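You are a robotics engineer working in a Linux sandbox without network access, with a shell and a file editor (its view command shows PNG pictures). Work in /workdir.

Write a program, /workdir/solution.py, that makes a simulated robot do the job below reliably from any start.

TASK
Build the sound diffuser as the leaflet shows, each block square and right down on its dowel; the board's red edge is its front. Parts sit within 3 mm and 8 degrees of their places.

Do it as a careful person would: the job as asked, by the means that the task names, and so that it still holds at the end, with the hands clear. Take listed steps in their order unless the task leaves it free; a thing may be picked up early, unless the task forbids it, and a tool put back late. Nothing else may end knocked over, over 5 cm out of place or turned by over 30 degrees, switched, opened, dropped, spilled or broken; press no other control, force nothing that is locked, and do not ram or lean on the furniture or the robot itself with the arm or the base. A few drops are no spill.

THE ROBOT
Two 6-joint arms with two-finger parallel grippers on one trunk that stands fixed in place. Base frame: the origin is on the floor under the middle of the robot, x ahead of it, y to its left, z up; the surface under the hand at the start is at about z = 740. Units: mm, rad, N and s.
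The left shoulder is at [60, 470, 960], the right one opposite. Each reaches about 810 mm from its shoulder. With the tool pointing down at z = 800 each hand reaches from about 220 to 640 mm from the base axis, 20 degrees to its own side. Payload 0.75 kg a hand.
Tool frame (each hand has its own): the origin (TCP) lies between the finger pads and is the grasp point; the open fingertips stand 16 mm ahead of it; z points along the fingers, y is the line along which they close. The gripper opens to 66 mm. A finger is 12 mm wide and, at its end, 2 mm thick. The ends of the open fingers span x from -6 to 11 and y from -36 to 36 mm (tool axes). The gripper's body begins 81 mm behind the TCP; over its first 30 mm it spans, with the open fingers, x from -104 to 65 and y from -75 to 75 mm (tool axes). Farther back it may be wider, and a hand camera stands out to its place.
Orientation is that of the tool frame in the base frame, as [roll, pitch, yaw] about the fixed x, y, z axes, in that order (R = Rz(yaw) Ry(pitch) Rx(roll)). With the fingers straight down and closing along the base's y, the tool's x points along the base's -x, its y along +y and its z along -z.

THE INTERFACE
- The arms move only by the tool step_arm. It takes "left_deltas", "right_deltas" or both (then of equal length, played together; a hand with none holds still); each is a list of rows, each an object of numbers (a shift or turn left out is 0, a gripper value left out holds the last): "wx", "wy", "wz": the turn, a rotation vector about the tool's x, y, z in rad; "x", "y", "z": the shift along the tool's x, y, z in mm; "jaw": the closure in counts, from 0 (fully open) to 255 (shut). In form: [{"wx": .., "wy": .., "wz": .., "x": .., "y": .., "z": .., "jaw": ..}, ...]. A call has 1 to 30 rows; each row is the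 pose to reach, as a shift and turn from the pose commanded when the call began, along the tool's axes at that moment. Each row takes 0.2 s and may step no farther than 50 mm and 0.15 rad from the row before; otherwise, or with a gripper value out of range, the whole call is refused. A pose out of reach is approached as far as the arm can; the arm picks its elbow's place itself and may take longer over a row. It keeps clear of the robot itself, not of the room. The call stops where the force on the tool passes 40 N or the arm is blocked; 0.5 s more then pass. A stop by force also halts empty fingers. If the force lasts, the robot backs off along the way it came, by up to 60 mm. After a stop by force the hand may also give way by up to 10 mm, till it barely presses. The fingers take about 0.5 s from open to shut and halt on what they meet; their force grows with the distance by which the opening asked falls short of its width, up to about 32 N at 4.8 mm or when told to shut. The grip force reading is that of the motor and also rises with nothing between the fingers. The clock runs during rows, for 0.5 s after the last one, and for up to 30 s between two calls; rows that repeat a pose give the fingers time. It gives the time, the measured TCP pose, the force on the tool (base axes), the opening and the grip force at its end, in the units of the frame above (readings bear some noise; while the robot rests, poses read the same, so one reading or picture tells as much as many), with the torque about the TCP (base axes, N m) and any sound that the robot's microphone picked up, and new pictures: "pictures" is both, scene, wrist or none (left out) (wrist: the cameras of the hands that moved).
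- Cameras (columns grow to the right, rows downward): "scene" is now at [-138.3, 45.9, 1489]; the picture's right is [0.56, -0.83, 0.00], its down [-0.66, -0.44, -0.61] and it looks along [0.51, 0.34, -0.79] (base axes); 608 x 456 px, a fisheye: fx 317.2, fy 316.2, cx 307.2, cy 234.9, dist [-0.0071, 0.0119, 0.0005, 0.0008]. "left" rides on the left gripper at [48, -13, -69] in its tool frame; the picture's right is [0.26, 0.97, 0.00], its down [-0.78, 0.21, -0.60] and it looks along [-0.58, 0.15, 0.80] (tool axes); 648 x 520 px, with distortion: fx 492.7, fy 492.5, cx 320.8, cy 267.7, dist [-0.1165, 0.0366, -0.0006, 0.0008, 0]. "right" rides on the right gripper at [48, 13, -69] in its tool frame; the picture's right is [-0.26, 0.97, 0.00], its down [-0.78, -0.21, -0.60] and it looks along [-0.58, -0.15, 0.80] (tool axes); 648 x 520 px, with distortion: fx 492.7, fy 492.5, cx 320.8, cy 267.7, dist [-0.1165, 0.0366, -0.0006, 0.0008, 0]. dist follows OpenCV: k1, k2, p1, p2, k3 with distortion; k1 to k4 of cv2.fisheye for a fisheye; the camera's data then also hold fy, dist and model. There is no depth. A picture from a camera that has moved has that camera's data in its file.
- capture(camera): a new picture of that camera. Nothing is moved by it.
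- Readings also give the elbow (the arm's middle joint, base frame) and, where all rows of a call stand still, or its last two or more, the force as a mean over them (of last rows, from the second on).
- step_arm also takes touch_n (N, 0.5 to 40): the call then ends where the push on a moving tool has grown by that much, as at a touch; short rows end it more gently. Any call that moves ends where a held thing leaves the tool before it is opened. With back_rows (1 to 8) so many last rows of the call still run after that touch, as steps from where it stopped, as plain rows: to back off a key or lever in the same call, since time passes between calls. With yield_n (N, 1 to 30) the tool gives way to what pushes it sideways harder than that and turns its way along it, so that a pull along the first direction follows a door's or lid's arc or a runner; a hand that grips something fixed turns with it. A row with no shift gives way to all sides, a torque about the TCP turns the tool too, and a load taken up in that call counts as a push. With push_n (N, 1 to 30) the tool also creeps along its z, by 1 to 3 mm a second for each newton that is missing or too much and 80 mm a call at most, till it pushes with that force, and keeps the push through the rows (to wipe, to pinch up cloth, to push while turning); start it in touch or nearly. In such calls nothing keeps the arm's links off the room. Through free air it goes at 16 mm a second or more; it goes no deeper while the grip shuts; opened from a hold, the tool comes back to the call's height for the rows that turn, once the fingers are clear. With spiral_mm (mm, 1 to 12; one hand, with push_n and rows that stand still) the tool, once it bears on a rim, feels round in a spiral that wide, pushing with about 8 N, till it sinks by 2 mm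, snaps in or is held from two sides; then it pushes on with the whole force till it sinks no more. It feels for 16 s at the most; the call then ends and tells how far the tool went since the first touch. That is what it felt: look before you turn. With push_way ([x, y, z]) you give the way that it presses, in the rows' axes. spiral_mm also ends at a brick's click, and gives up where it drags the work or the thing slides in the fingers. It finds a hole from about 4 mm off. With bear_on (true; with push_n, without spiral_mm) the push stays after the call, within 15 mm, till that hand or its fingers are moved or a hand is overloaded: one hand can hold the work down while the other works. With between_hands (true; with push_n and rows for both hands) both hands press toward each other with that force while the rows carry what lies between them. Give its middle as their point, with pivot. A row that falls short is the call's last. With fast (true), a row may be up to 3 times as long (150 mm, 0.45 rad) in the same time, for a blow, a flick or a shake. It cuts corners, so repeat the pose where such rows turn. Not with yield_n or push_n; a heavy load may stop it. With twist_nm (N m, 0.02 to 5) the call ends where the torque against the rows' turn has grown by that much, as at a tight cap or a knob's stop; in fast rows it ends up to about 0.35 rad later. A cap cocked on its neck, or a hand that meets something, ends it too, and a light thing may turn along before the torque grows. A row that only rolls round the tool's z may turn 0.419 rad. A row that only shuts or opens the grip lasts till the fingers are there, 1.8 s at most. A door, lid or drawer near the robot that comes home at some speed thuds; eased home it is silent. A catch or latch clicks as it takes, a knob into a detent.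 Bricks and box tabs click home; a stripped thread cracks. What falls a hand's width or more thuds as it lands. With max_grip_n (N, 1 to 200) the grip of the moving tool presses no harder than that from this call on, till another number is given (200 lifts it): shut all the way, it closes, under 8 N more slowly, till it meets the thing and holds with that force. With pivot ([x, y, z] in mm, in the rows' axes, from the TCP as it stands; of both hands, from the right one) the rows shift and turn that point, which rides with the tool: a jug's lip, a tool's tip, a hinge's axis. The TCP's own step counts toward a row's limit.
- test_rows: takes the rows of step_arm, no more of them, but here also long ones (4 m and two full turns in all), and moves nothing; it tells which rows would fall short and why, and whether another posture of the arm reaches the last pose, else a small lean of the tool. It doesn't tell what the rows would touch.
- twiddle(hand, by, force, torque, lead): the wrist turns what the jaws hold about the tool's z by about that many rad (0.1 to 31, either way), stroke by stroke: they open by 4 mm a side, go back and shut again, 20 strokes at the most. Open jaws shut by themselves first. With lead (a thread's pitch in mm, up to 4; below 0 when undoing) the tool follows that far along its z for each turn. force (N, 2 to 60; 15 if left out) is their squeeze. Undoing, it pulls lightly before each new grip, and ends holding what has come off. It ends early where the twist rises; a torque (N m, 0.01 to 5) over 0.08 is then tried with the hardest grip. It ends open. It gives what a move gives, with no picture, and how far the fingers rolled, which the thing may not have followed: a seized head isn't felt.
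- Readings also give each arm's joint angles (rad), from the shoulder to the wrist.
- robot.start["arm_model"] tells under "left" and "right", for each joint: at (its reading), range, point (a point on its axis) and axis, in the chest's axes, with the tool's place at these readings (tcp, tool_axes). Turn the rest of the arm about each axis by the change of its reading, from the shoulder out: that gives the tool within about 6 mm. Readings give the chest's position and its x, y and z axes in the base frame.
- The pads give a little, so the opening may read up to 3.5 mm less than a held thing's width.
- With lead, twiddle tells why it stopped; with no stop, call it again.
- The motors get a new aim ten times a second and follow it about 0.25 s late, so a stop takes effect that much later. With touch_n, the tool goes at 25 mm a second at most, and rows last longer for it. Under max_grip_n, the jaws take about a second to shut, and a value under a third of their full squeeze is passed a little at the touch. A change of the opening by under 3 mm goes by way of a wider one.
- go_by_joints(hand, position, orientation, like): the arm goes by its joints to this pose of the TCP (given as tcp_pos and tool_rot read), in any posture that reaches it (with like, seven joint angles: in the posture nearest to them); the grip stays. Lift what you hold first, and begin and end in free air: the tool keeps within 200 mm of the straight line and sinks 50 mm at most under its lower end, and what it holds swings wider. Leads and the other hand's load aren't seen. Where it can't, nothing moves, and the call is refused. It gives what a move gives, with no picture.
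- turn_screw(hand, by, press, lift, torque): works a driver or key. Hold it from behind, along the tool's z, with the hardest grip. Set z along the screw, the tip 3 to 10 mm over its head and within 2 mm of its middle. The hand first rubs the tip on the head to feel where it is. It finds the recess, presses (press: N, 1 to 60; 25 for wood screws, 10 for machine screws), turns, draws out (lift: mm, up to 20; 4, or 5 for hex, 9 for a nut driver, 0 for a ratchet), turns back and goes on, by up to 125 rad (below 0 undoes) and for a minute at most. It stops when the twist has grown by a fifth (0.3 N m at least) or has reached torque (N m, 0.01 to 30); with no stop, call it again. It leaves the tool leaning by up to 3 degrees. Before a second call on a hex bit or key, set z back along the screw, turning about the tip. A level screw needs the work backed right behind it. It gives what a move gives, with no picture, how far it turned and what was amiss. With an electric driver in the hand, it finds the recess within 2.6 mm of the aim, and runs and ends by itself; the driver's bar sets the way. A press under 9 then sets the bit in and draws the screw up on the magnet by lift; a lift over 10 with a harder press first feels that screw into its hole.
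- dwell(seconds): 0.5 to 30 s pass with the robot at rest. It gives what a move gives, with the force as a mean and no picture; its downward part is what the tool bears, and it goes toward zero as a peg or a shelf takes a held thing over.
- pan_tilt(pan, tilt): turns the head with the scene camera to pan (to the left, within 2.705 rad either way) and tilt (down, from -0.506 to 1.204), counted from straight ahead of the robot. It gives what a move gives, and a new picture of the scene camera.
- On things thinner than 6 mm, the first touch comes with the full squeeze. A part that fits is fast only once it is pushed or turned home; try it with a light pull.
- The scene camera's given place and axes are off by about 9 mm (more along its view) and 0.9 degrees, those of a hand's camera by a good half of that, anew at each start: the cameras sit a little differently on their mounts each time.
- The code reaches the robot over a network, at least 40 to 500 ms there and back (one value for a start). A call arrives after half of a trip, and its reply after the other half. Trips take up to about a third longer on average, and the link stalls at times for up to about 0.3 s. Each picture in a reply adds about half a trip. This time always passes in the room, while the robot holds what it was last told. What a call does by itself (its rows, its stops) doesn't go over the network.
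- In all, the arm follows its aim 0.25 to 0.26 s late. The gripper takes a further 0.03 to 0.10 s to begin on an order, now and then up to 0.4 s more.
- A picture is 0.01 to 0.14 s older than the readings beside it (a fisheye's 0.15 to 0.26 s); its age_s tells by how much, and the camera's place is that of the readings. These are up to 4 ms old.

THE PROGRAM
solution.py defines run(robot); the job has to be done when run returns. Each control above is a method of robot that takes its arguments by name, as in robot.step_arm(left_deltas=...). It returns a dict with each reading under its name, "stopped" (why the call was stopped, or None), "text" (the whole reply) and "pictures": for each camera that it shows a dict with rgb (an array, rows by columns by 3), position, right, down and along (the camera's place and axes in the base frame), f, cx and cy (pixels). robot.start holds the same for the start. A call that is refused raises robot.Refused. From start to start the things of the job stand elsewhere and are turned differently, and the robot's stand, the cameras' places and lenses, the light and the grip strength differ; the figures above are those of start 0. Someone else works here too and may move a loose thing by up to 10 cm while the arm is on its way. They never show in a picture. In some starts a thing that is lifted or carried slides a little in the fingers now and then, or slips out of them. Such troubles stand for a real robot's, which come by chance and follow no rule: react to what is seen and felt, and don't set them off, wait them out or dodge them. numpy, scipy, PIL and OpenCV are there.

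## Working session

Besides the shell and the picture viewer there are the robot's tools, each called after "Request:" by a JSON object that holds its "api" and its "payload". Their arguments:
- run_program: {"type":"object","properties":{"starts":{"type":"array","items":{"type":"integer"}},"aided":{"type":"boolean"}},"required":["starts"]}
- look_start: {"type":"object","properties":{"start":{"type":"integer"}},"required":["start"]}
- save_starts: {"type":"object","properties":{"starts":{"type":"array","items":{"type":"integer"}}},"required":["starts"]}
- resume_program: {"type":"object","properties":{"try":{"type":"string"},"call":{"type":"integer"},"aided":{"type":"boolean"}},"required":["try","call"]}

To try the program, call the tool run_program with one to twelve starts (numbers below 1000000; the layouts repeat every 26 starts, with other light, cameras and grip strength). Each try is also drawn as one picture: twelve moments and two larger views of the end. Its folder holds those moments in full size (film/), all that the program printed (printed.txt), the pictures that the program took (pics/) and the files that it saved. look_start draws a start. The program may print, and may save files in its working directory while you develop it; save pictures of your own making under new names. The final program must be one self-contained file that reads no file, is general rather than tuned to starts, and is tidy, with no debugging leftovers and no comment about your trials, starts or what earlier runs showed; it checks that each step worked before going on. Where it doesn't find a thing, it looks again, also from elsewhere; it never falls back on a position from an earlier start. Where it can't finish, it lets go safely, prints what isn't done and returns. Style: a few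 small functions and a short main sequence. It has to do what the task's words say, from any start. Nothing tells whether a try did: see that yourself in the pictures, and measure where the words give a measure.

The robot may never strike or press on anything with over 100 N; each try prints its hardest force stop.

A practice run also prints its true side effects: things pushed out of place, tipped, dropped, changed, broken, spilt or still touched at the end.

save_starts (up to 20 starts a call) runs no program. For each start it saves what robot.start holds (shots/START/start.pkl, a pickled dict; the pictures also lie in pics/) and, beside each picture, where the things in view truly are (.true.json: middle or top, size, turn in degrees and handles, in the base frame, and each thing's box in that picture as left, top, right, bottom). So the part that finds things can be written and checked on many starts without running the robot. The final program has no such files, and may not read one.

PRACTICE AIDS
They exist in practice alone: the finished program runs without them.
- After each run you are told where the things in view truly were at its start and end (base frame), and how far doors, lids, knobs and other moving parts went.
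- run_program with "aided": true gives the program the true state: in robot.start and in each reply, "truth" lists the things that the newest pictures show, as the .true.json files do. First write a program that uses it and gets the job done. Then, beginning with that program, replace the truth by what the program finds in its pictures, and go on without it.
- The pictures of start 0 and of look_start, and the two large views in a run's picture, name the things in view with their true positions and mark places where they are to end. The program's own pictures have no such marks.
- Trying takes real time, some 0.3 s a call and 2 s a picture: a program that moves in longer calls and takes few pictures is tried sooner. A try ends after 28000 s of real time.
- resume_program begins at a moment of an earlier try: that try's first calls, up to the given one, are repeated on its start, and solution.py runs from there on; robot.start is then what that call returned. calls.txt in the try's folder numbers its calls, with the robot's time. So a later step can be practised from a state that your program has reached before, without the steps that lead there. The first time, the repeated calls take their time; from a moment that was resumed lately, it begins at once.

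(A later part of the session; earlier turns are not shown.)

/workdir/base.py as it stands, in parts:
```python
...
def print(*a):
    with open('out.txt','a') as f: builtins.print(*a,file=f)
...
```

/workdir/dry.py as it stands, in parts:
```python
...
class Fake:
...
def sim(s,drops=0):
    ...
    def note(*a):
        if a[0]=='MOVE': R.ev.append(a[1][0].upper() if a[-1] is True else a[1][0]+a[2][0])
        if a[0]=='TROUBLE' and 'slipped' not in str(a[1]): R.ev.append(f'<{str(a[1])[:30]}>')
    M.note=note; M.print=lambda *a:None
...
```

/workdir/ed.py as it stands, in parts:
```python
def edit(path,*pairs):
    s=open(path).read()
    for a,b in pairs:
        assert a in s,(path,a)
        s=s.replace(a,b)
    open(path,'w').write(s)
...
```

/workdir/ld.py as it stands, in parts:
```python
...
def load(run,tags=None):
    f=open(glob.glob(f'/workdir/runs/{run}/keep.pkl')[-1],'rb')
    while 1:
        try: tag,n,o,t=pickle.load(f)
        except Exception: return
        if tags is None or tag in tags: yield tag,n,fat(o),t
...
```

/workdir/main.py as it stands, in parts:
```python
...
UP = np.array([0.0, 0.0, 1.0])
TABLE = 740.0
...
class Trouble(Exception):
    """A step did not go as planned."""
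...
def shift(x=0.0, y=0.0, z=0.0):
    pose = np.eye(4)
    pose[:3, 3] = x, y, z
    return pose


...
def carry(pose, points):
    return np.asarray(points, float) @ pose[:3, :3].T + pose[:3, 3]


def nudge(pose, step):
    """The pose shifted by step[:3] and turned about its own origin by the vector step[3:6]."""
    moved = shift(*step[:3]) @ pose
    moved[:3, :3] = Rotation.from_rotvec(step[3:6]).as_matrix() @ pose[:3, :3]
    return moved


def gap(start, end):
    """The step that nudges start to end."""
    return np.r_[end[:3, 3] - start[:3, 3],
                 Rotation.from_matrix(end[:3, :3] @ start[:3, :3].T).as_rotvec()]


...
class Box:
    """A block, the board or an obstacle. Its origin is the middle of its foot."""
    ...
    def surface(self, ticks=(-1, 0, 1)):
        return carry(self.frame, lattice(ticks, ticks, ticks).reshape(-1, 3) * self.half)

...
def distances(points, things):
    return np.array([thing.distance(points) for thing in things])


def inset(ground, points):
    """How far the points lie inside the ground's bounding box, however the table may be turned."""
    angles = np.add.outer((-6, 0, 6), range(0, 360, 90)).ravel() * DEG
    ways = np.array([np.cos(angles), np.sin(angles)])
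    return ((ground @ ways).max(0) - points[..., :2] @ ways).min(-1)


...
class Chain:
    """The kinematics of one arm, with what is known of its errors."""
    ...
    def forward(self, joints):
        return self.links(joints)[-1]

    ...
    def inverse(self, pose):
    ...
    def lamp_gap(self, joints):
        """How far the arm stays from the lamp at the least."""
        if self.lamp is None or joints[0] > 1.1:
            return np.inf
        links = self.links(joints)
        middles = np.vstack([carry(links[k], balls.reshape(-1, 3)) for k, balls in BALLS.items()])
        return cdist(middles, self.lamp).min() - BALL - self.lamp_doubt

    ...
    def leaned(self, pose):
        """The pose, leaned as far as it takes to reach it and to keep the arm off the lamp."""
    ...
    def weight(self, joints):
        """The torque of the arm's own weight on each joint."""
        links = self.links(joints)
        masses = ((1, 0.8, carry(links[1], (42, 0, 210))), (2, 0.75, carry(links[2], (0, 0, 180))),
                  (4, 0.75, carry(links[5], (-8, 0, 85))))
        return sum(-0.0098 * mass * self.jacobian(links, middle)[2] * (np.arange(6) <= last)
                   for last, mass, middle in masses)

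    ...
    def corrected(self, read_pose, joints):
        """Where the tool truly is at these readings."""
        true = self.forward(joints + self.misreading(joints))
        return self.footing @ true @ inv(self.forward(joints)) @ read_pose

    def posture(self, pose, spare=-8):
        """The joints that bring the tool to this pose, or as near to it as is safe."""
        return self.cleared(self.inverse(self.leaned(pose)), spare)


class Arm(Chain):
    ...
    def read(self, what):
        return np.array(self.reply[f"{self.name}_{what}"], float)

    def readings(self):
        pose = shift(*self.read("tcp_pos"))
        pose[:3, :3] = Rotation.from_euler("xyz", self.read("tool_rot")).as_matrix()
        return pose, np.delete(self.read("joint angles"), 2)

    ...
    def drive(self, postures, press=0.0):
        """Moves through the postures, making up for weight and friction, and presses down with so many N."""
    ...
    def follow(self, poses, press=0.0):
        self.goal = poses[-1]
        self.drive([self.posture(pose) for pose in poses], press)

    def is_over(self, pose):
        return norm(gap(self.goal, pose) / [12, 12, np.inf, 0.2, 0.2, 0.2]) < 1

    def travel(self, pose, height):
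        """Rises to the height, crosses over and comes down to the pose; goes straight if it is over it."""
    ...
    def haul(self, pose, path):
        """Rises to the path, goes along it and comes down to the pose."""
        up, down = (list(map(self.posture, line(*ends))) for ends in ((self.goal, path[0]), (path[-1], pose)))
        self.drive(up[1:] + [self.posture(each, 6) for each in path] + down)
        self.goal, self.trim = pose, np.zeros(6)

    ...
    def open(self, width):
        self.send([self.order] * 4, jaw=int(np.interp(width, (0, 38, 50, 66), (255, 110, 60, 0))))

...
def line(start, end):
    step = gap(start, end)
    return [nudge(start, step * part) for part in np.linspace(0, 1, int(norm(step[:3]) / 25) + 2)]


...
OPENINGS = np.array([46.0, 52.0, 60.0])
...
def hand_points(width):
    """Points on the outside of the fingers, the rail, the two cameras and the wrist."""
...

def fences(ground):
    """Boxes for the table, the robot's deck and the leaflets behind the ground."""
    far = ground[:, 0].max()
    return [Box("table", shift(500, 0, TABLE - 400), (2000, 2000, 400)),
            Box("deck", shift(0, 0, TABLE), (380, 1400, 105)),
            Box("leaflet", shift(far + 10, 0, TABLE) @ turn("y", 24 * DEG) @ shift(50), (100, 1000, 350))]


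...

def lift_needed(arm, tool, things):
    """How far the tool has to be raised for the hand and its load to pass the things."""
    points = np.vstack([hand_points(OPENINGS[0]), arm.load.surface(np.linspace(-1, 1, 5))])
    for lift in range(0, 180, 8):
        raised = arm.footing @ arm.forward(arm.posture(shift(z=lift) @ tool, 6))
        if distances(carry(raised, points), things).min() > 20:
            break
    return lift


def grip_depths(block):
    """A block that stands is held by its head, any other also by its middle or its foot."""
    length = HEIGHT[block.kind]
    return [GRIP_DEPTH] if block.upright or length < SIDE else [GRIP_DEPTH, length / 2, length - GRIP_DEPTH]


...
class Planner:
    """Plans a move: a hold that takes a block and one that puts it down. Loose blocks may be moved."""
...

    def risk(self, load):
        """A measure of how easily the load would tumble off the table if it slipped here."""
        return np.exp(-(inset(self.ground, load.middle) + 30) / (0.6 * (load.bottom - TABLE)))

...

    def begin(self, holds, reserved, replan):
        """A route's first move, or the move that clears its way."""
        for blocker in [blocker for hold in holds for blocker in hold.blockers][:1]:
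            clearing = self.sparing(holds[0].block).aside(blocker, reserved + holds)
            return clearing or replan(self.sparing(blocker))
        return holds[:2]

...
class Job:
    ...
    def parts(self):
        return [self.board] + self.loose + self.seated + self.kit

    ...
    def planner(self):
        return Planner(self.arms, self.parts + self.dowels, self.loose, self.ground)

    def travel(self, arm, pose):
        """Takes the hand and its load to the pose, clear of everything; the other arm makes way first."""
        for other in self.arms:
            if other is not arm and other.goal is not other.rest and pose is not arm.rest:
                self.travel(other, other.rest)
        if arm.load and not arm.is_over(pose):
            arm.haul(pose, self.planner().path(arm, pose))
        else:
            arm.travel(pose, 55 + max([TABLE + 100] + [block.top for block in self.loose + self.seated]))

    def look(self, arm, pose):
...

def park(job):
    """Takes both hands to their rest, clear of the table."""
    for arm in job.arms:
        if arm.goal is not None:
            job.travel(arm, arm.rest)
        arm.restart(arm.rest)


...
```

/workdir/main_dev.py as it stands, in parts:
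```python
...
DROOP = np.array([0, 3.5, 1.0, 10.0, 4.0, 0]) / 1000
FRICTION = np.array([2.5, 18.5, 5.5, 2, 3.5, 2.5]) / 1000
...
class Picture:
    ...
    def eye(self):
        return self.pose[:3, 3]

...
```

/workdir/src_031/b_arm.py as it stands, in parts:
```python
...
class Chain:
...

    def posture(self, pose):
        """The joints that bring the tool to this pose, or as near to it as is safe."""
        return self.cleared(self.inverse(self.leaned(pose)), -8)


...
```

```bash
cd /workdir && cat > /tmp/q.py <<'E'
from ed import edit
import re
edit('src/b_arm.py',
('''    def posture(self, pose, spare=-8):''','''    def posture(self, pose):'''),
('''self.inverse(self.leaned(pose)), spare)''','''self.inverse(self.leaned(pose)), -8)'''),
('''        up, down = (list(map(self.posture, line(*ends))) for ends in ((self.goal, path[0]), (path[-1], pose)))
        self.drive(up[1:] + [self.posture(each, 6) for each in path] + down)
''','''        self.follow(line(self.goal, path[0])[1:] + path + line(path[-1], pose))
'''))
s=open('src/e_plan.py').read()
a=s.index('def lift_needed'); b=s.index('def grip_depths')
s=s[:a]+'''def raised_clear(arm, tools, things):
    """The tool poses, raised just enough for the hand and its load to pass the things; None if they can't."""
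    points = np.vstack([hand_points(OPENINGS[0]), arm.load.surface(np.linspace(-1, 1, 5))])

    def clear(joints, margin):
        room = distances(carry(arm.footing @ arm.forward(joints), points), things).min()
        return room > margin and arm.lamp_gap(joints) > arm.lamp_margin - 7

    lifts = [next((lift for lift in range(0, 180, 8) if clear(arm.posture(shift(z=lift) @ tool), 22)), 180)
             for tool in tools]
    path = [shift(z=lift) @ tool for lift, tool in zip(ndimage.maximum_filter1d(lifts, 3), tools)]
    postures = [arm.posture(tool) for tool in path]
    between = np.linspace(postures[:-1], postures[1:], 5).reshape(-1, 6)
    return path if all(clear(joints, 15) for joints in between) else None


'''+s[b:]
a=s.index('    def risk('); b=s.index('    def begin(')
s=s[:a]+'''    def risk(self, load, path):
        """A measure of how easily the load would tumble off the table if it slipped on this path."""
        boxes = [Box(load.kind, tool @ load.pose) for tool in path]
        return sum(np.exp((inset(self.ground, box.middle) + 30) / (TABLE - box.bottom) / 0.6) for box in boxes)

    def low_path(self, arm, end):
        """Tool poses that carry the arm's load to the end, low and away from the table's edges; or None."""
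        ends = (arm.goal, end)
        loads = [carry(tool, arm.load.surface())[:, :2] for tool in ends]
        things = self.things + fences(np.vstack([self.ground] + loads))
        direct = [arm.footing @ arm.forward(joints) for joints in np.linspace(*map(arm.posture, ends), 20)]
        bow = np.outer(np.sin(np.linspace(0, np.pi, len(direct))), np.cross(gap(*ends)[:3], UP))
        bent = [[shift(*bulge * aside) @ tool for aside, tool in zip(bow, direct)]
                for bulge in (-0.15, 0.15, -0.3, 0.3, -0.5, 0.5)]
        paths = [raised_clear(arm, tools, things)
                 for tools in [direct] + [tools for tools in bent if all(map(arm.reaches, tools[1:-1]))]]
        return min(filter(None, paths), key=lambda path: self.risk(arm.load, path), default=None)

'''+s[b:]
open('src/e_plan.py','w').write(s)
edit('src/f_job.py',
('''        if arm.load and not arm.is_over(pose):
            arm.haul(pose, self.planner().path(arm, pose))
        else:
            arm.travel(pose, 55 + max([TABLE + 100] + [block.top for block in self.loose + self.seated]))
''','''        if path := arm.load and not arm.is_over(pose) and self.planner().low_path(arm, pose):
            arm.haul(pose, path)
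        else:
            note("HIGH") if arm.load and not arm.is_over(pose) else 0
            top = max([TABLE + 100] + [block.top for block in self.loose + self.seated])
            arm.travel(pose, top + 15 + (norm(arm.load.surface(), axis=1).max() if arm.load else 40))
'''))
edit('dry.py',("        if a[0]=='TROUBLE'","        if a[0]=='HIGH': R.ev.append('HIGH')\n        if a[0]=='TROUBLE'"))
E
python3 - < /tmp/q.py && ./mk.sh && awk 'length>110' main.py; export OMP_NUM_THREADS=1; (python3 dry.py 0 3 4 6 7 8 0 1 2 5 9 10 11 12 13 14 15 16 17 18 19 20 21 22 24 25 > /tmp/dA.txt 2>&1 &) ; sleep 560; cat /tmp/dA.txt | cut -c1-400
```

```text
        return sum(np.exp((inset(self.ground, box.middle) + 30) / (TABLE - box.bottom) / 0.6) for box in boxes)
3 ok 1415s cpu52 rows523 high0.37 risk0.063 HIGH n21 {'lamp': (18.08, ['build', 'put', 'travel', 'haul', 'follow'], 14)}
4 ok 1475s cpu46 rows511 high0.20 risk0.046 n20 {}
6 ok 1395s cpu37 rows486 high0.23 risk0.048 n19 {'lamp': (17.92, ['build', 'take', 'travel', 'travel'], 12)}
7 ok 1590s cpu51 rows586 high0.32 risk0.071 n22 {'lamp': (18.91, ['build', 'take', 'travel', 'travel'], 5), 'load': (1.21, ['build', 'put'], 19)}
8 ok 1441s cpu35 rows469 high0.25 risk0.047 n19 {}
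0 ok 1532s cpu45 rows528 high0.23 risk0.049 n21 {}
1 ok 1543s cpu43 rows514 high0.18 risk0.045 n21 {}
2 ok 1583s cpu42 rows572 high0.29 risk0.045 n22 {'lamp': (18.37, ['build', 'take', 'travel', 'travel'], 15)}
5 ok 1381s cpu40 rows509 high0.39 risk0.085 n19 {'lamp': (18.97, ['build', 'take', 'travel', 'travel'], 9)}
9 ok 1471s cpu35 rows511 high0.24 risk0.051 n20 {}
10 ok 1535s cpu43 rows545 high0.28 risk0.073 n21 {'hand': (0.93, ['build', 'put'], 10), 'load': (0.0, ['build', 'put', 'lower', 'follow'], 11)}
11 ok 1487s cpu40 rows522 high0.30 risk0.052 n20 {'load': (1.21, ['build', 'put'], 10)}
12 ok 1558s cpu44 rows538 high0.29 risk0.068 n21 {}
13 ok 1473s cpu41 rows518 high0.27 risk0.067 n20 {}
14 ok 1331s cpu31 rows453 high0.28 risk0.074 n18 {'lamp': (17.11, ['build', 'take', 'travel', 'travel'], 12)}
15 ok 1547s cpu45 rows546 high0.24 risk0.051 n22 {}
16 ok 1407s cpu33 rows503 high0.33 risk0.068 n19 {'lamp': (14.66, ['build', 'take', 'travel', 'travel'], 12)}
17 ok 1691s cpu48 rows630 high0.21 risk0.061 n24 {'hand': (0.78, ['build', 'put', 'follow'], 5), 'load': (0.0, ['build', 'put', 'lower', 'follow'], 12)}
18 ok 1513s cpu37 rows528 high0.22 risk0.047 n21 {'lamp': (18.67, ['build', 'take', 'travel', 'travel'], 14), 'load': (1.21, ['build', 'put'], 10)}
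19 ok 1455s cpu37 rows508 high0.26 risk0.059 n20 {}
20 ok 1472s cpu37 rows493 high0.24 risk0.045 n20 {'load': (1.21, ['build', 'put'], 20)}
21 ok 1460s cpu40 rows478 high0.25 risk0.051 n19 {'hand': (0.92, ['build', 'put'], 18), 'load': (0.0, ['build', 'put', 'lower', 'follow'], 19)}
22 ok 1616s cpu50 rows595 high0.34 risk0.056 n23 {'lamp': (17.44, ['build', 'take', 'travel', 'travel'], 15)}
24 ok 1486s cpu38 rows533 high0.21 risk0.066 n20 {}
25 ok 1516s cpu39 rows540 high0.29 risk0.070 n21 {}
```

```bash
cd /workdir && cat > /tmp/q.py <<'E'
from ed import edit
edit('src/e_plan.py',
('''        boxes = [Box(load.kind, tool @ load.pose) for tool in path]
        return sum(np.exp((inset(self.ground, box.middle) + 30) / (TABLE - box.bottom) / 0.6) for box in boxes)
''','''        return sum(np.exp(-(inset(self.ground, box.middle) + 30) / (0.6 * (box.bottom - TABLE)))
                   for box in (Box(load.kind, tool @ load.pose) for tool in path))
'''))
E
python3 - < /tmp/q.py && ./mk.sh && awk 'length>110' main.py; cat drops.txt
```

```text
0
```

Request:
{"api": "run_program", "payload": {"starts": [340,341,342,343,344,345,346,350]}}

```text
start 340: the program ran to its end; ended at 1980 s after 1058 calls; force stops 0; side effects: none; picture: runs/032_start340/film.png
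truly, at the start (base frame, mm): dowelled board middle [514.0, 137.0, 755.0], turned -4.0 degrees; short cream block middle [310.0, 285.0, 752.0], turned 58.0 degrees; short cream block middle [337.0, 73.0, 752.0], turned 127.0 degrees; short cream block middle [292.0, -39.0, 752.0], turned -1.0 degrees; short cream block middle [479.0, 346.0, 752.0], turned -84.0 degrees; teal block middle [300.0, 155.0, 777.0], turned -62.0 degrees; teal block middle [410.0, -13.0, 777.0], turned -98.0 degrees; orange block middle [416.0, -90.0, 765.0], turned -108.0 degrees; teal block middle [377.0, 279.0, 777.0], turned -89.0 degrees; teal block middle [467.0, 279.0, 777.0], turned -98.0 degrees; tall brown block middle [471.0, -11.0, 790.0], turned -107.0 degrees; orange block middle [561.0, -124.0, 765.0], turned -88.0 degrees; orange block middle [650.0, 224.0, 765.0], turned -85.0 degrees; tall brown block middle [568.0, 293.0, 790.0], turned -91.0 degrees; tall brown block middle [643.0, -9.0, 790.0], turned -103.0 degrees; tall brown block middle [573.0, -37.0, 790.0], turned -96.0 degrees
truly, at the end (base frame, mm): dowelled board middle [511.0, 139.0, 755.0], turned -4.0 degrees; short cream block middle [488.0, 80.0, 770.0], turned 86.0 degrees; short cream block middle [575.0, 195.0, 770.0], turned 176.0 degrees; short cream block middle [530.0, 118.0, 770.0], turned 86.0 degrees; short cream block middle [453.0, 162.0, 770.0], turned 176.0 degrees; teal block middle [535.0, 197.0, 795.0], turned 86.0 degrees; teal block middle [570.0, 115.0, 795.0], turned -94.0 degrees; orange block middle [573.0, 155.0, 783.0], turned -94.0 degrees; teal block middle [492.0, 160.0, 795.0], turned -4.0 degrees; teal block middle [450.0, 123.0, 795.0], turned 176.0 degrees; tall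 brown block middle [567.0, 75.0, 808.0], turned -94.0 degrees; orange block middle [495.0, 200.0, 783.0], turned 86.0 degrees; orange block middle [528.0, 78.0, 783.0], turned -94.0 degrees; tall brown block middle [455.0, 202.0, 808.0], turned -93.0 degrees; tall brown block middle [490.0, 120.0, 808.0], turned -4.0 degrees; tall brown block middle [532.0, 158.0, 808.0], turned -3.0 degrees
Taking stock again: the left arm: stopped in row 5 (left hand): the held thing left the tool; the commanded pose is now the measured one.

start 341: the program ran to its end; ended at 2180 s after 1111 calls; force stops 0; side effects: none; picture: runs/032_start341/film.png
truly, at the start (base frame, mm): dowelled board middle [512.0, 137.0, 755.0], turned -90.0 degrees; short cream block middle [358.0, 242.0, 752.0], turned -98.0 degrees; short cream block middle [302.0, 47.0, 752.0], turned -102.0 degrees; short cream block middle [354.0, -75.0, 752.0], turned -70.0 degrees; short cream block middle [287.0, 316.0, 752.0], turned -119.0 degrees; teal block middle [364.0, 157.0, 777.0], turned -80.0 degrees; teal block middle [305.0, 108.0, 777.0], turned -92.0 degrees; orange block middle [548.0, 0.0, 765.0], turned -78.0 degrees; teal block middle [548.0, 350.0, 777.0], turned -95.0 degrees; teal block middle [419.0, 264.0, 777.0], turned -80.0 degrees; tall brown block middle [477.0, -4.0, 790.0], turned -68.0 degrees; orange block middle [429.0, -124.0, 765.0], turned -57.0 degrees; orange block middle [492.0, 293.0, 765.0], turned 176.0 degrees; tall brown block middle [640.0, 177.0, 790.0], turned -84.0 degrees; tall brown block middle [614.0, -9.0, 790.0], turned -69.0 degrees; tall brown block middle [607.0, -88.0, 790.0], turned -91.0 degrees
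truly, at the end (base frame, mm): dowelled board middle [513.0, 136.0, 755.0], turned -89.0 degrees; short cream block middle [452.0, 155.0, 770.0], turned -90.0 degrees; short cream block middle [493.0, 116.0, 770.0], turned 0.0 degrees; short cream block middle [573.0, 77.0, 770.0], turned 0.0 degrees; short cream block middle [532.0, 196.0, 770.0], turned -90.0 degrees; teal block middle [493.0, 76.0, 795.0], turned 1.0 degrees; teal block middle [573.0, 117.0, 795.0], turned -90.0 degrees; orange block middle [572.0, 157.0, 783.0], turned -90.0 degrees; teal block middle [492.0, 196.0, 795.0], turned -90.0 degrees; teal block middle [533.0, 156.0, 795.0], turned -90.0 degrees; tall brown block middle [533.0, 116.0, 808.0], turned 1.0 degrees; orange block middle [533.0, 76.0, 783.0], turned -90.0 degrees; orange block middle [453.0, 116.0, 783.0], turned 1.0 degrees; tall brown block middle [572.0, 197.0, 808.0], turned 1.0 degrees; tall brown block middle [493.0, 156.0, 808.0], turned 0.0 degrees; tall brown block middle [453.0, 76.0, 808.0], turned 1.0 degrees
Taking stock again: a block has been moved.
Taking stock again: the brown block slipped out.
Taking stock again: the left arm: stopped in row 1 (right hand): the held thing left the tool; the commanded pose is now the measured one.

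start 342: the program ran to its end; ended at 1754 s after 951 calls; force stops 0; side effects: none; picture: runs/032_start342/film.png
truly, at the start (base frame, mm): dowelled board middle [527.0, 143.0, 755.0], turned -87.0 degrees; short cream block middle [393.0, 275.0, 752.0], turned 85.0 degrees; short cream block middle [383.0, -28.0, 752.0], turned -82.0 degrees; short cream block middle [392.0, -112.0, 752.0], turned -107.0 degrees; short cream block middle [405.0, 340.0, 752.0], turned -126.0 degrees; teal block middle [381.0, 168.0, 777.0], turned -78.0 degrees; teal block middle [351.0, 56.0, 777.0], turned -109.0 degrees; orange block middle [444.0, -32.0, 765.0], turned -98.0 degrees; teal block middle [484.0, 279.0, 777.0], turned -92.0 degrees; teal block middle [602.0, 275.0, 777.0], turned -101.0 degrees; tall brown block middle [561.0, -10.0, 790.0], turned -71.0 degrees; orange block middle [545.0, -121.0, 765.0], turned -86.0 degrees; orange block middle [653.0, 353.0, 765.0], turned 21.0 degrees; tall brown block middle [662.0, 123.0, 790.0], turned -161.0 degrees; tall brown block middle [632.0, -2.0, 790.0], turned -68.0 degrees; tall brown block middle [643.0, -89.0, 790.0], turned -109.0 degrees
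truly, at the end (base frame, mm): dowelled board middle [525.0, 144.0, 755.0], turned -87.0 degrees; short cream block middle [506.0, 123.0, 770.0], turned -177.0 degrees; short cream block middle [588.0, 87.0, 770.0], turned -88.0 degrees; short cream block middle [464.0, 161.0, 770.0], turned 2.0 degrees; short cream block middle [542.0, 205.0, 770.0], turned -88.0 degrees; teal block middle [508.0, 84.0, 795.0], turned 3.0 degrees; teal block middle [586.0, 127.0, 795.0], turned -87.0 degrees; orange block middle [584.0, 167.0, 783.0], turned -87.0 degrees; teal block middle [502.0, 203.0, 795.0], turned -88.0 degrees; teal block middle [544.0, 165.0, 795.0], turned -87.0 degrees; tall brown block middle [546.0, 125.0, 808.0], turned 3.0 degrees; orange block middle [466.0, 121.0, 783.0], turned 93.0 degrees; orange block middle [548.0, 85.0, 783.0], turned 3.0 degrees; tall brown block middle [582.0, 207.0, 808.0], turned -88.0 degrees; tall brown block middle [504.0, 163.0, 808.0], turned -88.0 degrees; tall brown block middle [468.0, 82.0, 808.0], turned -178.0 degrees
Taking stock again: the orange block is not where it was.

start 343: the program ran to its end; ended at 1614 s after 875 calls; force stops 0; side effects: none; picture: runs/032_start343/film.png
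truly, at the start (base frame, mm): dowelled board middle [384.0, 172.0, 755.0], turned -6.0 degrees; short cream block middle [363.0, 317.0, 752.0], turned -116.0 degrees; short cream block middle [300.0, 34.0, 752.0], turned -89.0 degrees; short cream block middle [330.0, -49.0, 752.0], turned -90.0 degrees; short cream block middle [396.0, 397.0, 752.0], turned -96.0 degrees; teal block middle [433.0, 324.0, 777.0], turned -91.0 degrees; teal block middle [387.0, 33.0, 777.0], turned -96.0 degrees; orange block middle [398.0, -29.0, 765.0], turned -82.0 degrees; teal block middle [483.0, 387.0, 777.0], turned -96.0 degrees; teal block middle [614.0, 289.0, 777.0], turned -111.0 degrees; tall brown block middle [569.0, 110.0, 790.0], turned -131.0 degrees; orange block middle [515.0, -26.0, 765.0], turned -85.0 degrees; orange block middle [545.0, 351.0, 765.0], turned -86.0 degrees; tall brown block middle [540.0, 260.0, 790.0], turned -66.0 degrees; tall brown block middle [573.0, 36.0, 790.0], turned -112.0 degrees; tall brown block middle [609.0, -130.0, 790.0], turned 142.0 degrees
truly, at the end (base frame, mm): dowelled board middle [381.0, 174.0, 755.0], turned -5.0 degrees; short cream block middle [446.0, 228.0, 770.0], turned -96.0 degrees; short cream block middle [399.0, 153.0, 770.0], turned -5.0 degrees; short cream block middle [356.0, 116.0, 770.0], turned -95.0 degrees; short cream block middle [323.0, 199.0, 770.0], turned -5.0 degrees; teal block middle [406.0, 232.0, 795.0], turned -95.0 degrees; teal block middle [439.0, 149.0, 795.0], turned -95.0 degrees; orange block middle [396.0, 113.0, 783.0], turned -5.0 degrees; teal block middle [319.0, 160.0, 795.0], turned -95.0 degrees; teal block middle [363.0, 196.0, 795.0], turned 85.0 degrees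; tall brown block middle [436.0, 109.0, 808.0], turned 175.0 degrees; orange block middle [443.0, 189.0, 783.0], turned -95.0 degrees; orange block middle [366.0, 236.0, 783.0], turned 175.0 degrees; tall brown block middle [403.0, 192.0, 808.0], turned -95.0 degrees; tall brown block middle [359.0, 156.0, 808.0], turned -95.0 degrees; tall brown block middle [327.0, 239.0, 808.0], turned 175.0 degrees

start 344: the program ran to its end; ended at 2389 s after 1298 calls; force stops 0; side effects: none; picture: runs/032_start344/film.png
truly, at the start (base frame, mm): dowelled board middle [502.0, 139.0, 755.0], turned 90.0 degrees; short cream block middle [290.0, 297.0, 752.0], turned -68.0 degrees; short cream block middle [341.0, 32.0, 752.0], turned -138.0 degrees; short cream block middle [315.0, -74.0, 752.0], turned -66.0 degrees; short cream block middle [406.0, 295.0, 752.0], turned -73.0 degrees; teal block middle [342.0, 202.0, 777.0], turned 28.0 degrees; teal block middle [422.0, 2.0, 777.0], turned 116.0 degrees; orange block middle [398.0, -90.0, 765.0], turned 79.0 degrees; teal block middle [471.0, 333.0, 777.0], turned -95.0 degrees; teal block middle [490.0, 273.0, 777.0], turned -89.0 degrees; tall brown block middle [490.0, 2.0, 790.0], turned -103.0 degrees; orange block middle [522.0, -103.0, 765.0], turned -109.0 degrees; orange block middle [633.0, 346.0, 765.0], turned -168.0 degrees; tall brown block middle [572.0, 275.0, 790.0], turned -64.0 degrees; tall brown block middle [625.0, -33.0, 790.0], turned -86.0 degrees; tall brown block middle [569.0, -38.0, 790.0], turned -86.0 degrees
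truly, at the end (base frame, mm): dowelled board middle [501.0, 141.0, 755.0], turned 89.0 degrees; short cream block middle [521.0, 161.0, 770.0], turned -1.0 degrees; short cream block middle [480.0, 81.0, 770.0], turned 180.0 degrees; short cream block middle [560.0, 120.0, 770.0], turned -1.0 degrees; short cream block middle [442.0, 202.0, 770.0], turned -2.0 degrees; teal block middle [481.0, 121.0, 795.0], turned 89.0 degrees; teal block middle [520.0, 81.0, 795.0], turned 89.0 degrees; orange block middle [561.0, 160.0, 783.0], turned 89.0 degrees; teal block middle [441.0, 162.0, 795.0], turned 179.0 degrees; teal block middle [522.0, 201.0, 795.0], turned 179.0 degrees; tall brown block middle [520.0, 121.0, 808.0], turned -91.0 degrees; orange block middle [441.0, 122.0, 783.0], turned -90.0 degrees; orange block middle [482.0, 202.0, 783.0], turned -1.0 degrees; tall brown block middle [481.0, 162.0, 808.0], turned 89.0 degrees; tall brown block middle [440.0, 82.0, 808.0], turned -1.0 degrees; tall brown block middle [562.0, 200.0, 808.0], turned -1.0 degrees
Taking stock again: the orange block is not where it was.
Taking stock again: the left arm: stopped in row 7 (left hand): the held thing left the tool; the commanded pose is now the measured one.
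Taking stock again: the left arm: stopped in row 20 (left hand): the held thing left the tool; the commanded pose is now the measured one.

start 345: the program ran to its end; ended at 2645 s after 1419 calls; force stops 0; side effects: none; picture: runs/032_start345/film.png
truly, at the start (base frame, mm): dowelled board middle [530.0, 130.0, 755.0], turned -90.0 degrees; short cream block middle [366.0, 256.0, 752.0], turned -106.0 degrees; short cream block middle [377.0, -1.0, 752.0], turned -73.0 degrees; short cream block middle [366.0, -136.0, 752.0], turned -71.0 degrees; short cream block middle [532.0, 338.0, 752.0], turned -93.0 degrees; teal block middle [390.0, 176.0, 777.0], turned 157.0 degrees; teal block middle [469.0, -25.0, 777.0], turned -87.0 degrees; orange block middle [476.0, -94.0, 765.0], turned -89.0 degrees; teal block middle [594.0, 354.0, 777.0], turned -79.0 degrees; teal block middle [495.0, 264.0, 777.0], turned 133.0 degrees; tall brown block middle [530.0, -20.0, 790.0], turned -149.0 degrees; orange block middle [558.0, -121.0, 765.0], turned -118.0 degrees; orange block middle [652.0, 322.0, 765.0], turned -86.0 degrees; tall brown block middle [616.0, 259.0, 790.0], turned -72.0 degrees; tall brown block middle [679.0, 23.0, 790.0], turned -96.0 degrees; tall brown block middle [650.0, -115.0, 790.0], turned -114.0 degrees
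truly, at the end (base frame, mm): dowelled board middle [528.0, 131.0, 755.0], turned -90.0 degrees; short cream block middle [509.0, 111.0, 770.0], turned 0.0 degrees; short cream block middle [549.0, 191.0, 770.0], turned -90.0 degrees; short cream block middle [588.0, 71.0, 770.0], turned -1.0 degrees; short cream block middle [469.0, 151.0, 770.0], turned -90.0 degrees; teal block middle [508.0, 71.0, 795.0], turned 180.0 degrees; teal block middle [509.0, 191.0, 795.0], turned -90.0 degrees; orange block middle [589.0, 151.0, 783.0], turned -1.0 degrees; teal block middle [589.0, 111.0, 795.0], turned -90.0 degrees; teal block middle [549.0, 151.0, 795.0], turned 180.0 degrees; tall brown block middle [549.0, 111.0, 808.0], turned -90.0 degrees; orange block middle [469.0, 111.0, 783.0], turned 179.0 degrees; orange block middle [548.0, 71.0, 783.0], turned -90.0 degrees; tall brown block middle [589.0, 191.0, 808.0], turned -90.0 degrees; tall brown block middle [468.0, 71.0, 808.0], turned -90.0 degrees; tall brown block middle [509.0, 151.0, 808.0], turned 0.0 degrees
Taking stock again: the orange block hangs by its edge.
Taking stock again: the left arm: stopped in row 11 (left hand): the held thing left the tool; the commanded pose is now the measured one.
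Taking stock again: the teal block stands on its head.

start 346: the program ran to its end; ended at 2007 s after 950 calls; force stops 0; side effects: none; picture: runs/032_start346/film.png
truly, at the start (base frame, mm): dowelled board middle [530.0, 130.0, 755.0], turned -90.0 degrees; short cream block middle [387.0, 257.0, 752.0], turned 90.0 degrees; short cream block middle [373.0, -28.0, 752.0], turned -101.0 degrees; short cream block middle [394.0, -93.0, 752.0], turned -80.0 degrees; short cream block middle [363.0, 336.0, 752.0], turned -126.0 degrees; teal block middle [347.0, 167.0, 777.0], turned -74.0 degrees; teal block middle [366.0, 49.0, 777.0], turned -97.0 degrees; orange block middle [443.0, -15.0, 765.0], turned -77.0 degrees; teal block middle [472.0, 289.0, 777.0], turned -96.0 degrees; teal block middle [573.0, 273.0, 777.0], turned -106.0 degrees; tall brown block middle [540.0, -10.0, 790.0], turned 145.0 degrees; orange block middle [458.0, -113.0, 765.0], turned -68.0 degrees; orange block middle [653.0, 344.0, 765.0], turned -79.0 degrees; tall brown block middle [666.0, 211.0, 790.0], turned 92.0 degrees; tall brown block middle [613.0, -25.0, 790.0], turned -82.0 degrees; tall brown block middle [638.0, -129.0, 790.0], turned -107.0 degrees
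truly, at the end (base frame, mm): dowelled board middle [528.0, 130.0, 755.0], turned -88.0 degrees; short cream block middle [509.0, 109.0, 770.0], turned 92.0 degrees; short cream block middle [591.0, 72.0, 770.0], turned -178.0 degrees; short cream block middle [546.0, 190.0, 770.0], turned 2.0 degrees; short cream block middle [468.0, 147.0, 770.0], turned -178.0 degrees; teal block middle [510.0, 69.0, 795.0], turned 2.0 degrees; teal block middle [589.0, 112.0, 795.0], turned -88.0 degrees; orange block middle [551.0, 70.0, 783.0], turned 2.0 degrees; teal block middle [548.0, 150.0, 795.0], turned -88.0 degrees; teal block middle [506.0, 189.0, 795.0], turned -89.0 degrees; tall brown block middle [586.0, 192.0, 808.0], turned -178.0 degrees; orange block middle [469.0, 108.0, 783.0], turned 2.0 degrees; orange block middle [588.0, 152.0, 783.0], turned -90.0 degrees; tall brown block middle [549.0, 110.0, 808.0], turned 92.0 degrees; tall brown block middle [508.0, 149.0, 808.0], turned 92.0 degrees; tall brown block middle [470.0, 68.0, 808.0], turned -178.0 degrees
Taking stock again: the cream block is not where it was.

start 350: the program ran to its end; ended at 2256 s after 1154 calls; force stops 0; side effects: none; picture: runs/032_start350/film.png
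truly, at the start (base frame, mm): dowelled board middle [543.0, 118.0, 755.0], turned -88.0 degrees; short cream block middle [338.0, 204.0, 752.0], turned -30.0 degrees; short cream block middle [391.0, 79.0, 752.0], turned 104.0 degrees; short cream block middle [366.0, -52.0, 752.0], turned -121.0 degrees; short cream block middle [441.0, 332.0, 752.0], turned -69.0 degrees; teal block middle [406.0, 178.0, 777.0], turned -68.0 degrees; teal block middle [462.0, -29.0, 777.0], turned -92.0 degrees; orange block middle [480.0, -122.0, 765.0], turned -76.0 degrees; teal block middle [527.0, 337.0, 777.0], turned -85.0 degrees; teal block middle [445.0, 263.0, 777.0], turned -71.0 degrees; tall brown block middle [548.0, -26.0, 790.0], turned -67.0 degrees; orange block middle [546.0, -102.0, 765.0], turned -89.0 degrees; orange block middle [621.0, 380.0, 765.0], turned -89.0 degrees; tall brown block middle [610.0, 288.0, 790.0], turned -76.0 degrees; tall brown block middle [636.0, -16.0, 790.0], turned -60.0 degrees; tall brown block middle [608.0, -97.0, 790.0], turned -82.0 degrees
truly, at the end (base frame, mm): dowelled board middle [541.0, 119.0, 755.0], turned -88.0 degrees; short cream block middle [558.0, 180.0, 770.0], turned 3.0 degrees; short cream block middle [603.0, 62.0, 770.0], turned 93.0 degrees; short cream block middle [522.0, 98.0, 770.0], turned -87.0 degrees; short cream block middle [480.0, 137.0, 770.0], turned -88.0 degrees; teal block middle [560.0, 140.0, 795.0], turned 3.0 degrees; teal block middle [602.0, 102.0, 795.0], turned 3.0 degrees; orange block middle [482.0, 97.0, 783.0], turned -177.0 degrees; teal block middle [518.0, 178.0, 795.0], turned 92.0 degrees; teal block middle [523.0, 59.0, 795.0], turned 3.0 degrees; tall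 brown block middle [562.0, 100.0, 808.0], turned 2.0 degrees; orange block middle [600.0, 142.0, 783.0], turned -88.0 degrees; orange block middle [564.0, 60.0, 783.0], turned -87.0 degrees; tall brown block middle [598.0, 182.0, 808.0], turned -87.0 degrees; tall brown block middle [520.0, 139.0, 808.0], turned 3.0 degrees; tall brown block middle [484.0, 57.0, 808.0], turned 3.0 degrees
Taking stock again: the left arm: stopped in row 4 (left hand): the held thing left the tool; the commanded pose is now the measured one.
```

```bash
cd /workdir && cp -r src src_032 && cat rp.sh && ./rp.sh 032 | cut -c1-230
```

```text
#!/bin/bash
# only eventful moves
python3 rep.py "$@" | sed -E 's/array//g; s/\[[0-9]+ [0-9]+s\] //g; s/ ?down\[[^]]*\]//g; s/REPLY step_arm[^T]*TROUBLE/TROUBLE/g; s/: the held thing left[^S)]*/ LEFT /g; s/ ?slide[0-3]\[ ?-?[0-5] +-?[0-5] +-?[0-3]\]//g; s/ (load|board)0.[678][0-9]?//g; s/ board0.0//g; s/ settle(9|1[0-3])//g; s/ sway[0-8]([ )])/\1/g; s/ moved[34]//g; s/\(@[0-9]+\)//g; s/ [COTBcotb][lr]?[0-9]+ / /g; s/ [COTBcotb][lr]?[0-9]+ / /g; s/ [COTBcotb][lr]?[0-9]+ / /g; s/ [COTBcotb][lr]?[0-9]+ / /g; s/ [COTBcotb][lr]?[0-9]+ / /g; s/the (left|right) arm: stopped in //g' | cut -c1-1800
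032_start340 B24(@763 TROUBLE row 5 (left hand) LEFT STOCK 4 11 []) real 1825 cpu 124
032_start341 O30(@279 slide1[5 7 2]) ol30(@389 TROUBLE a block has been moved STOCK 9 6 []) br30(@836 TROUBLE the brown block slipped out TROUBLE row 1 (right hand) LEFT STOCK 2 13 []) real 1956 cpu 144
032_start342 O6(@411 hover0.0 TROUBLE the orange block is not where it was STOCK 9 6 []) real 1590 cpu 117
032_start343 B12(@653 slide0[-1 -6  0]) B0(@824 seated0.66) real 1451 cpu 102
032_start344 O12(@281 hover0.0 TROUBLE the orange block is not where it was STOCK 11 4 []) B6(@779 TROUBLE row 7 (left hand) LEFT STOCK 3 12 []) B6(@900 TROUBLE row 20 (left hand) LEFT STOCK 3 12 [('brown', ([618., 311., 759.]), (
032_start345 or0(@442 slide0[ 0 13  1] TROUBLE the orange block hangs by its edge) or?(@456 STOCK 10 5 []) T18(@853 TROUBLE row 11 (left hand) LEFT STOCK 5 10 [('teal', ([462.,  25., 774.]), ([ 0.54, -0.78, -0.32]))]) T12(@1008 TR
032_start346 C0(@215 hover0.0 TROUBLE the cream block is not where it was STOCK 13 2 []) O12(@428 slide2[4 4 4] bmove6) real 1826 cpu 117
032_start350 C42(@185 sway12) O18(@461 bmove3) T30(@565 TROUBLE row 4 (left hand) LEFT STOCK 8 7 []) B24(@1013 settle14) B6(@1097 slide4[2 0 2] sway95) real 2004 cpu 149
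```

```bash
cd /workdir && cat slips.py; python3 slips.py 032 | cut -c1-250; cat dev.py
```

```text
from ld import *
import re
for d in sorted(glob.glob('runs/02[1-9]*')+glob.glob('runs/03*')):
    if len(sys.argv)>1 and not any(d[5:].startswith(p) for p in sys.argv[1:]): continue
    if not glob.glob(d+'/rec.pkl'): continue
    O=open(d+'/out.txt').read().split('\n')
    if not any('left the tool' in l for l in O): continue
    L=pickle.load(open(d+'/rec.pkl','rb')); idx=[j for j,l in enumerate(O) if 'TROUBLE' in l and 'left the tool' in l]; c=0
    for i,(k,kw,r) in enumerate(L):
        if r.get('stopped') and 'left the tool' in r['stopped']:
            (key,rows),=kw.items(); a=key[:-7]; row=int(re.findall(r'row (\d+)',r['stopped'])[0]); j=idx[c]; c+=1
            p=[x for x in L[:i] if a+'_tcp_pos' in x[2]][-1][2]; P=shift(*p[a+'_tcp_pos']); P[:3,:3]=Rotation.from_euler('xyz',p[a+'_tool_rot']).as_matrix()
            W=carry(P,[[0,0,0]]+[[x['x'],x['y'],x['z']] for x in rows]); v=(W[max(row-1,1)]-W[max(row-2,0)])*5
            mv=[l for l in O[:j] if 'MOVE' in l][-1]; st=[l for l in O[j:] if 'STOCK' in l][:1]
            print(d[5:].replace('_start','/'),a[0],mv.split()[3],'unl'*('unload' in mv),f'r{row}/{len(rows)} from',W[0].round().astype(int),'at',W[max(row-2,0)].round().astype(int),'v',v.round().astype(int),'->',re.sub(r'array|[\(\)\[\],]| +(?= )|\.(?!\d)','',st[0].split('STOCK')[1])[:60] if st else '')
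032/340 l brown  r5/5 from [466 -14 840] at [469 -18 880] v [-1  3 67] ->  4 11 
032/341 l brown  r1/3 from [ 216  284 1002] at [ 216  284 1002] v [0 0 0] ->  2 13 
032/344 l brown  r7/30 from [568 273 858] at [568 268 852] v [  6 -11  10] ->  3 12 
032/344 l brown  r20/30 from [568 269 858] at [580 237 930] v [ -1  -9 -33] ->  3 12 'brown' 618 311 759  0.35 0.94 -0 
032/345 l teal  r11/26 from [468 -24 831] at [497  27 928] v [ 19  55 -33] ->  5 10 'teal' 462 25 774  0.54 -0.78 -0.32
032/350 l teal  r4/4 from [458 -30 806] at [463 -35 850] v [-2  1 67] ->  8 7 
import sys; sys.path.insert(0,'/workdir')
import pickle,time,shutil,traceback,copy,numpy as np,cv2
import main_dev as M
np.set_printoptions(suppress=True,linewidth=250,precision=2)
import os,re
DROPS=float(open("/workdir/drops.txt").read())
class Rec:
    def __init__(s,robot): s.robot=robot; s.start=robot.start; s.Refused=robot.Refused; s.log=[]; s.n=0; s.t=0; s.truth=None; s.drop=None
    def __getattr__(s,k):
        f=getattr(s.robot,k)
        def g(**kw):
            if k=='step_arm' and s.drop is not None and s.side+'_deltas' in kw:
                (key,rows),=kw.items()
                if s.drop>=len(rows): s.drop-=len(rows)
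                else:
                    f(**{key:rows[:s.drop+1]}); f(**{key:[dict(jaw=90)]*3+[dict(jaw=255)]*3}); s.drop=None; s.n+=3
                    r=dict(s.robot.dwell(seconds=1)); r['stopped']='practice drop'; M.note('DROP',r[key[:-6]+'tcp_pos']); return r
            r=f(**kw); s.n+=1; s.t=r.get('time',s.t); s.truth=r.get('truth',s.truth)
            s.log.append((k,kw,{a:b for a,b in r.items() if a!='pictures'}))
            ex=[l for l in r['text'].split('\n') if l.split(':')[0] not in r and l!='taken']
            if ex or r.get('stopped') or 'sound' in r['text']: M.note('REPLY',k,ex,r.get('stopped'),[l for l in r['text'].split('\n') if 'sound' in l])
            return r
        return g
def slim(o):
    if isinstance(o,M.Arm): c=M.Chain(o.name); c.adopt(o.errors.copy()); c.lamp=o.lamp; c.grey=o.grey; c.lamp_margin=o.lamp_margin; c.lamp_doubt=o.lamp_doubt; c.bumps=list(o.bumps); return c
    if isinstance(o,M.View): return dict(view=1,arm=slim(o.arm),readings=o.readings,width=o.width,pose=o.pose.copy(),lens={k:v for k,v in o.lens.items() if k!='rgb'},png=cv2.imencode('.png',o.rgb.astype(np.uint8))[1],sight=getattr(o,'sight',None),load=copy.deepcopy(o.load))
    if isinstance(o,(list,tuple)): return [slim(x) for x in o]
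    return copy.deepcopy(o)
def run(robot):
    shutil.copy('/workdir/main_dev.py','main_used.py')
    r=Rec(robot); f=open('out.txt','w'); K=open('keep.pkl','wb'); t0=time.time()
    def note(*a): print(f'[{r.n} {r.t:.0f}s]',*a,file=f,flush=True)
    def keep(tag,o):
        if tag=='board' and len(o[0])>3: return
        pickle.dump((tag,r.n,slim(o),r.truth),K); K.flush()
    M.note=note; M.keep=keep; M.REC=r
    note("cwd",os.getcwd())
    if DROPS and int((re.findall(r"start(\d+)",os.getcwd()) or [0])[-1])>=1000:
        rng=np.random.default_rng(); put=M.put; take=M.take; op=M.Arm.open
        def open2(arm,w):
            r.drop=None; op(arm,w)
            if w==0 and rng.random()<DROPS: r.drop=int(rng.integers(5,35)); r.side=arm.name
        M.Arm.open=open2
    try: M.run(r)
    except Exception: note(traceback.format_exc()); print('CRASH',traceback.format_exc()[-120:])
    finally:
        note('real',round(time.time()-t0),'cpu',round(time.process_time())); pickle.dump(r.log,open('rec.pkl','wb'))
```

```bash
cd /workdir && cat > haulchk.py <<'E'
from ld import *
import re
def rd(r,a):
    P=shift(*r[a+'_tcp_pos']); P[:3,:3]=Rotation.from_euler('xyz',r[a+'_tool_rot']).as_matrix(); return P,np.delete(np.array(r[a+'_joint angles']),2)
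for run in sys.argv[1:]:
    L=pickle.load(open(f'runs/{run}/rec.pkl','rb')); K=list(load(run,('load',)))
    for i,(k,kw,r) in enumerate(L):
        if r.get('stopped') and 'left the tool' in r['stopped']:
            (key,rows),=kw.items(); a=key[:-7]; row=int(re.findall(r'row (\d+)',r['stopped'])[0])
            if len(rows)<8: continue
            _,n,(v,blk,parts),_=[x for x in K if x[1]<=i][-1]; arm=v.arm; T=arm.corrected(*v.readings); ld_=inv(T)@blk.pose
            # commanded pose: replay since the last go_by_joints
            C=None
            for (k2,kw2,r2) in L[:i]:
                if k2=='go_by_joints' and kw2['hand']==a: C=shift(*kw2['position']); C[:3,:3]=Rotation.from_euler('xyz',kw2['orientation']).as_matrix()
                if k2=='step_arm' and key in kw2:
                    C=rd(r2,a)[0] if r2.get('stopped') else C@nudge(np.eye(4),[kw2[key][-1][x] for x in 'x y z wx wy wz'.split()])
            nom=Chain(a); q=v.readings[1].copy(); print(run,'call',i,'row',row,blk.kind)
            for j,x in enumerate(rows[:row+1]):
                o=nom.inverse(C@nudge(np.eye(4),[x[t] for t in 'x y z wx wy wz'.split()])); o=o+DROOP*arm.weight(o)
                q=np.clip(q,o-FRICTION,o+FRICTION); P=arm.corrected(arm.forward(q),q); B=Box(blk.kind,P@ld_)
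                d=distances(B.surface(np.linspace(-1,1,9)),parts).min(1)
                print('  ',j+1,P[:3,3].round(),'bottom',round(B.bottom),'room',round(d.min()),parts[d.argmin()].kind)
            P=arm.corrected(*rd(r,a)); B=Box(blk.kind,P@ld_); print('   stop',P[:3,3].round(),round(B.bottom),round(distances(B.surface(np.linspace(-1,1,9)),parts).min()))
E
python3 haulchk.py 032_start345 032_start344
```

```text
032_start345 call 864 row 11 teal
   1 [466. -29. 840.] bottom 766 room 47 board
   2 [466. -29. 840.] bottom 766 room 47 board
   3 [471. -19. 843.] bottom 769 room 36 board
   4 [474. -16. 861.] bottom 787 room 41 teal
   5 [476. -13. 883.] bottom 808 room 38 teal
   6 [477.  -9. 904.] bottom 830 room 34 teal
   7 [482.   1. 925.] bottom 851 room 29 teal
   8 [487.  11. 930.] bottom 855 room 26 teal
   9 [492.  21. 935.] bottom 860 room 29 teal
   10 [496.  32. 932.] bottom 857 room 25 teal
   11 [500.  43. 937.] bottom 861 room 28 teal
   12 [503.  54. 934.] bottom 858 room 25 teal
   stop [493.  18. 939.] 865 33
032_start344 call 791 row 7 brown
   1 [573. 267. 871.] bottom 772 room 23 board
   2 [573. 267. 871.] bottom 772 room 23 board
   3 [575. 266. 876.] bottom 776 room 25 board
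   4 [576. 264. 875.] bottom 775 room 24 board
   5 [577. 262. 877.] bottom 777 room 25 board
   6 [578. 260. 880.] bottom 779 room 26 board
   7 [578. 258. 878.] bottom 777 room 24 board
   8 [580. 256. 876.] bottom 775 room 21 board
   stop [576. 262. 880.] 780 27
032_start344 call 914 row 20 brown
   1 [571. 264. 873.] bottom 773 room 21 board
   2 [571. 264. 873.] bottom 773 room 21 board
   3 [573. 262. 877.] bottom 777 room 23 board
   4 [573. 260. 877.] bottom 777 room 22 board
   5 [574. 258. 879.] bottom 779 room 23 board
   6 [575. 256. 881.] bottom 781 room 24 board
   7 [576. 254. 883.] bottom 783 room 26 board
   8 [577. 253. 885.] bottom 785 room 27 board
   9 [577. 251. 883.] bottom 783 room 25 board
   10 [579. 249. 881.] bottom 781 room 23 board
   11 [580. 246. 884.] bottom 783 room 25 board
   12 [580. 245. 886.] bottom 785 room 27 board
   13 [581. 243. 900.] bottom 799 room 26 teal
   14 [581. 241. 914.] bottom 813 room 25 teal
   15 [582. 239. 924.] bottom 823 room 23 teal
   16 [582. 237. 934.] bottom 833 room 22 teal
   17 [582. 235. 930.] bottom 829 room 20 teal
   18 [583. 233. 939.] bottom 838 room 21 teal
   19 [583. 231. 942.] bottom 841 room 22 teal
   20 [583. 229. 943.] bottom 843 room 23 teal
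   21 [583. 228. 945.] bottom 845 room 24 teal
   stop [582. 233. 932.] 832 19
```

```bash
cd /workdir && cat > /tmp/q.py <<'E'
from ed import edit
edit('src/f_job.py',
('''def park(job):''','''def let_go(job):
    """Lowers what the hands still hold onto whatever is under it, and opens them."""
    for arm in [arm for arm in job.arms if arm.load]:
        points = carry(arm.pose, loaded_points(arm))
        while distances(points, job.parts + fences(job.ground)).min() > 2:
            points -= UP
        arm.follow(line(arm.goal, shift(*points[0] - carry(arm.pose, loaded_points(arm)[0])) @ arm.pose))
        arm.open(arm.read("width") + 13)
        arm.load = None


def park(job):'''))
edit('src/f_job.py',
('''        points = carry(arm.pose, loaded_points(arm))
        while distances(points, job.parts + fences(job.ground)).min() > 2:
            points -= UP
        arm.follow(line(arm.goal, shift(*points[0] - carry(arm.pose, loaded_points(arm)[0])) @ arm.pose))
''','''        pose, things = arm.pose, job.parts + fences(job.ground)
        while distances(carry(pose, loaded_points(arm)), things).min() > 2:
            pose = shift(z=-1) @ pose
        arm.follow(line(arm.goal, pose))
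'''))
edit('src/e_plan.py',
('''def fences(ground):''','''def loaded_points(arm):
    return np.vstack([hand_points(OPENINGS[0]), arm.load.surface(np.linspace(-1, 1, 5))])


def fences(ground):'''),
('''    points = np.vstack([hand_points(OPENINGS[0]), arm.load.surface(np.linspace(-1, 1, 5))])

    def clear''','''    points = loaded_points(arm)

    def clear'''))
E
python3 - < /tmp/q.py && ./mk.sh && awk 'length>110' main.py; cat > /tmp/q.py <<'E'
import dry
from dry import *
M.Planner.unload=lambda s,a:None
n=[0]; ol=M.lower
def lower(*a):
    n[0]+=1
    if n[0]>2: raise M.Trouble('test')
    return ol(*a)
M.lower=lower
og=M.give_up
def gu(job):
    M.print=print; b=job.robot.held['left'][0]; print('before',b.middle,b.bottom); og(job); print('after',b.middle,b.bottom,job.robot.held,[a.pose[:3,3] for a in job.arms])
M.give_up=gu
print(sim(0,0))
E
OMP_NUM_THREADS=1 python3 - < /tmp/q.py
```

```text
before [533.07 112.98 791.5 ] 779.0
Not done. Blocks still to be set: brown, orange, teal, cream, teal, brown, orange, teal, brown, cream, teal, cream, orange, brown
after [216.57 279.3  988.5 ] 975.9999999999992 {'left': (<main_dev.Box object at 0x7f30a8e8c2d0>, array([[ 0. , -1. , -0. ,  3.5],
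       [-1. , -0. ,  0. ,  0. ],
       [-0. ,  0. , -1. , 24. ],
       [ 0. ,  0. ,  0. ,  1. ]]))} [array([ 220.,  280., 1000.]), array([ 220., -280., 1000.])]
0 FAIL 458s cpu17 rows108 high0.47 risk0.269 br C C <test> cl <there is no room to put a bloc> cl <there is no room to put a bloc> cl <there is no room to put a bloc> cl <there is no room to put a bloc> cl <there is no room to put a bloc> cl <there is no room to put a bloc> cl <there is no room to put a bloc> cl <there is no room to put a bloc> cl <there is no room to put a bloc> cl {'over': (-148.58, ['give_up', 'park', 'travel', 'haul', 'follow'], 23)}
```

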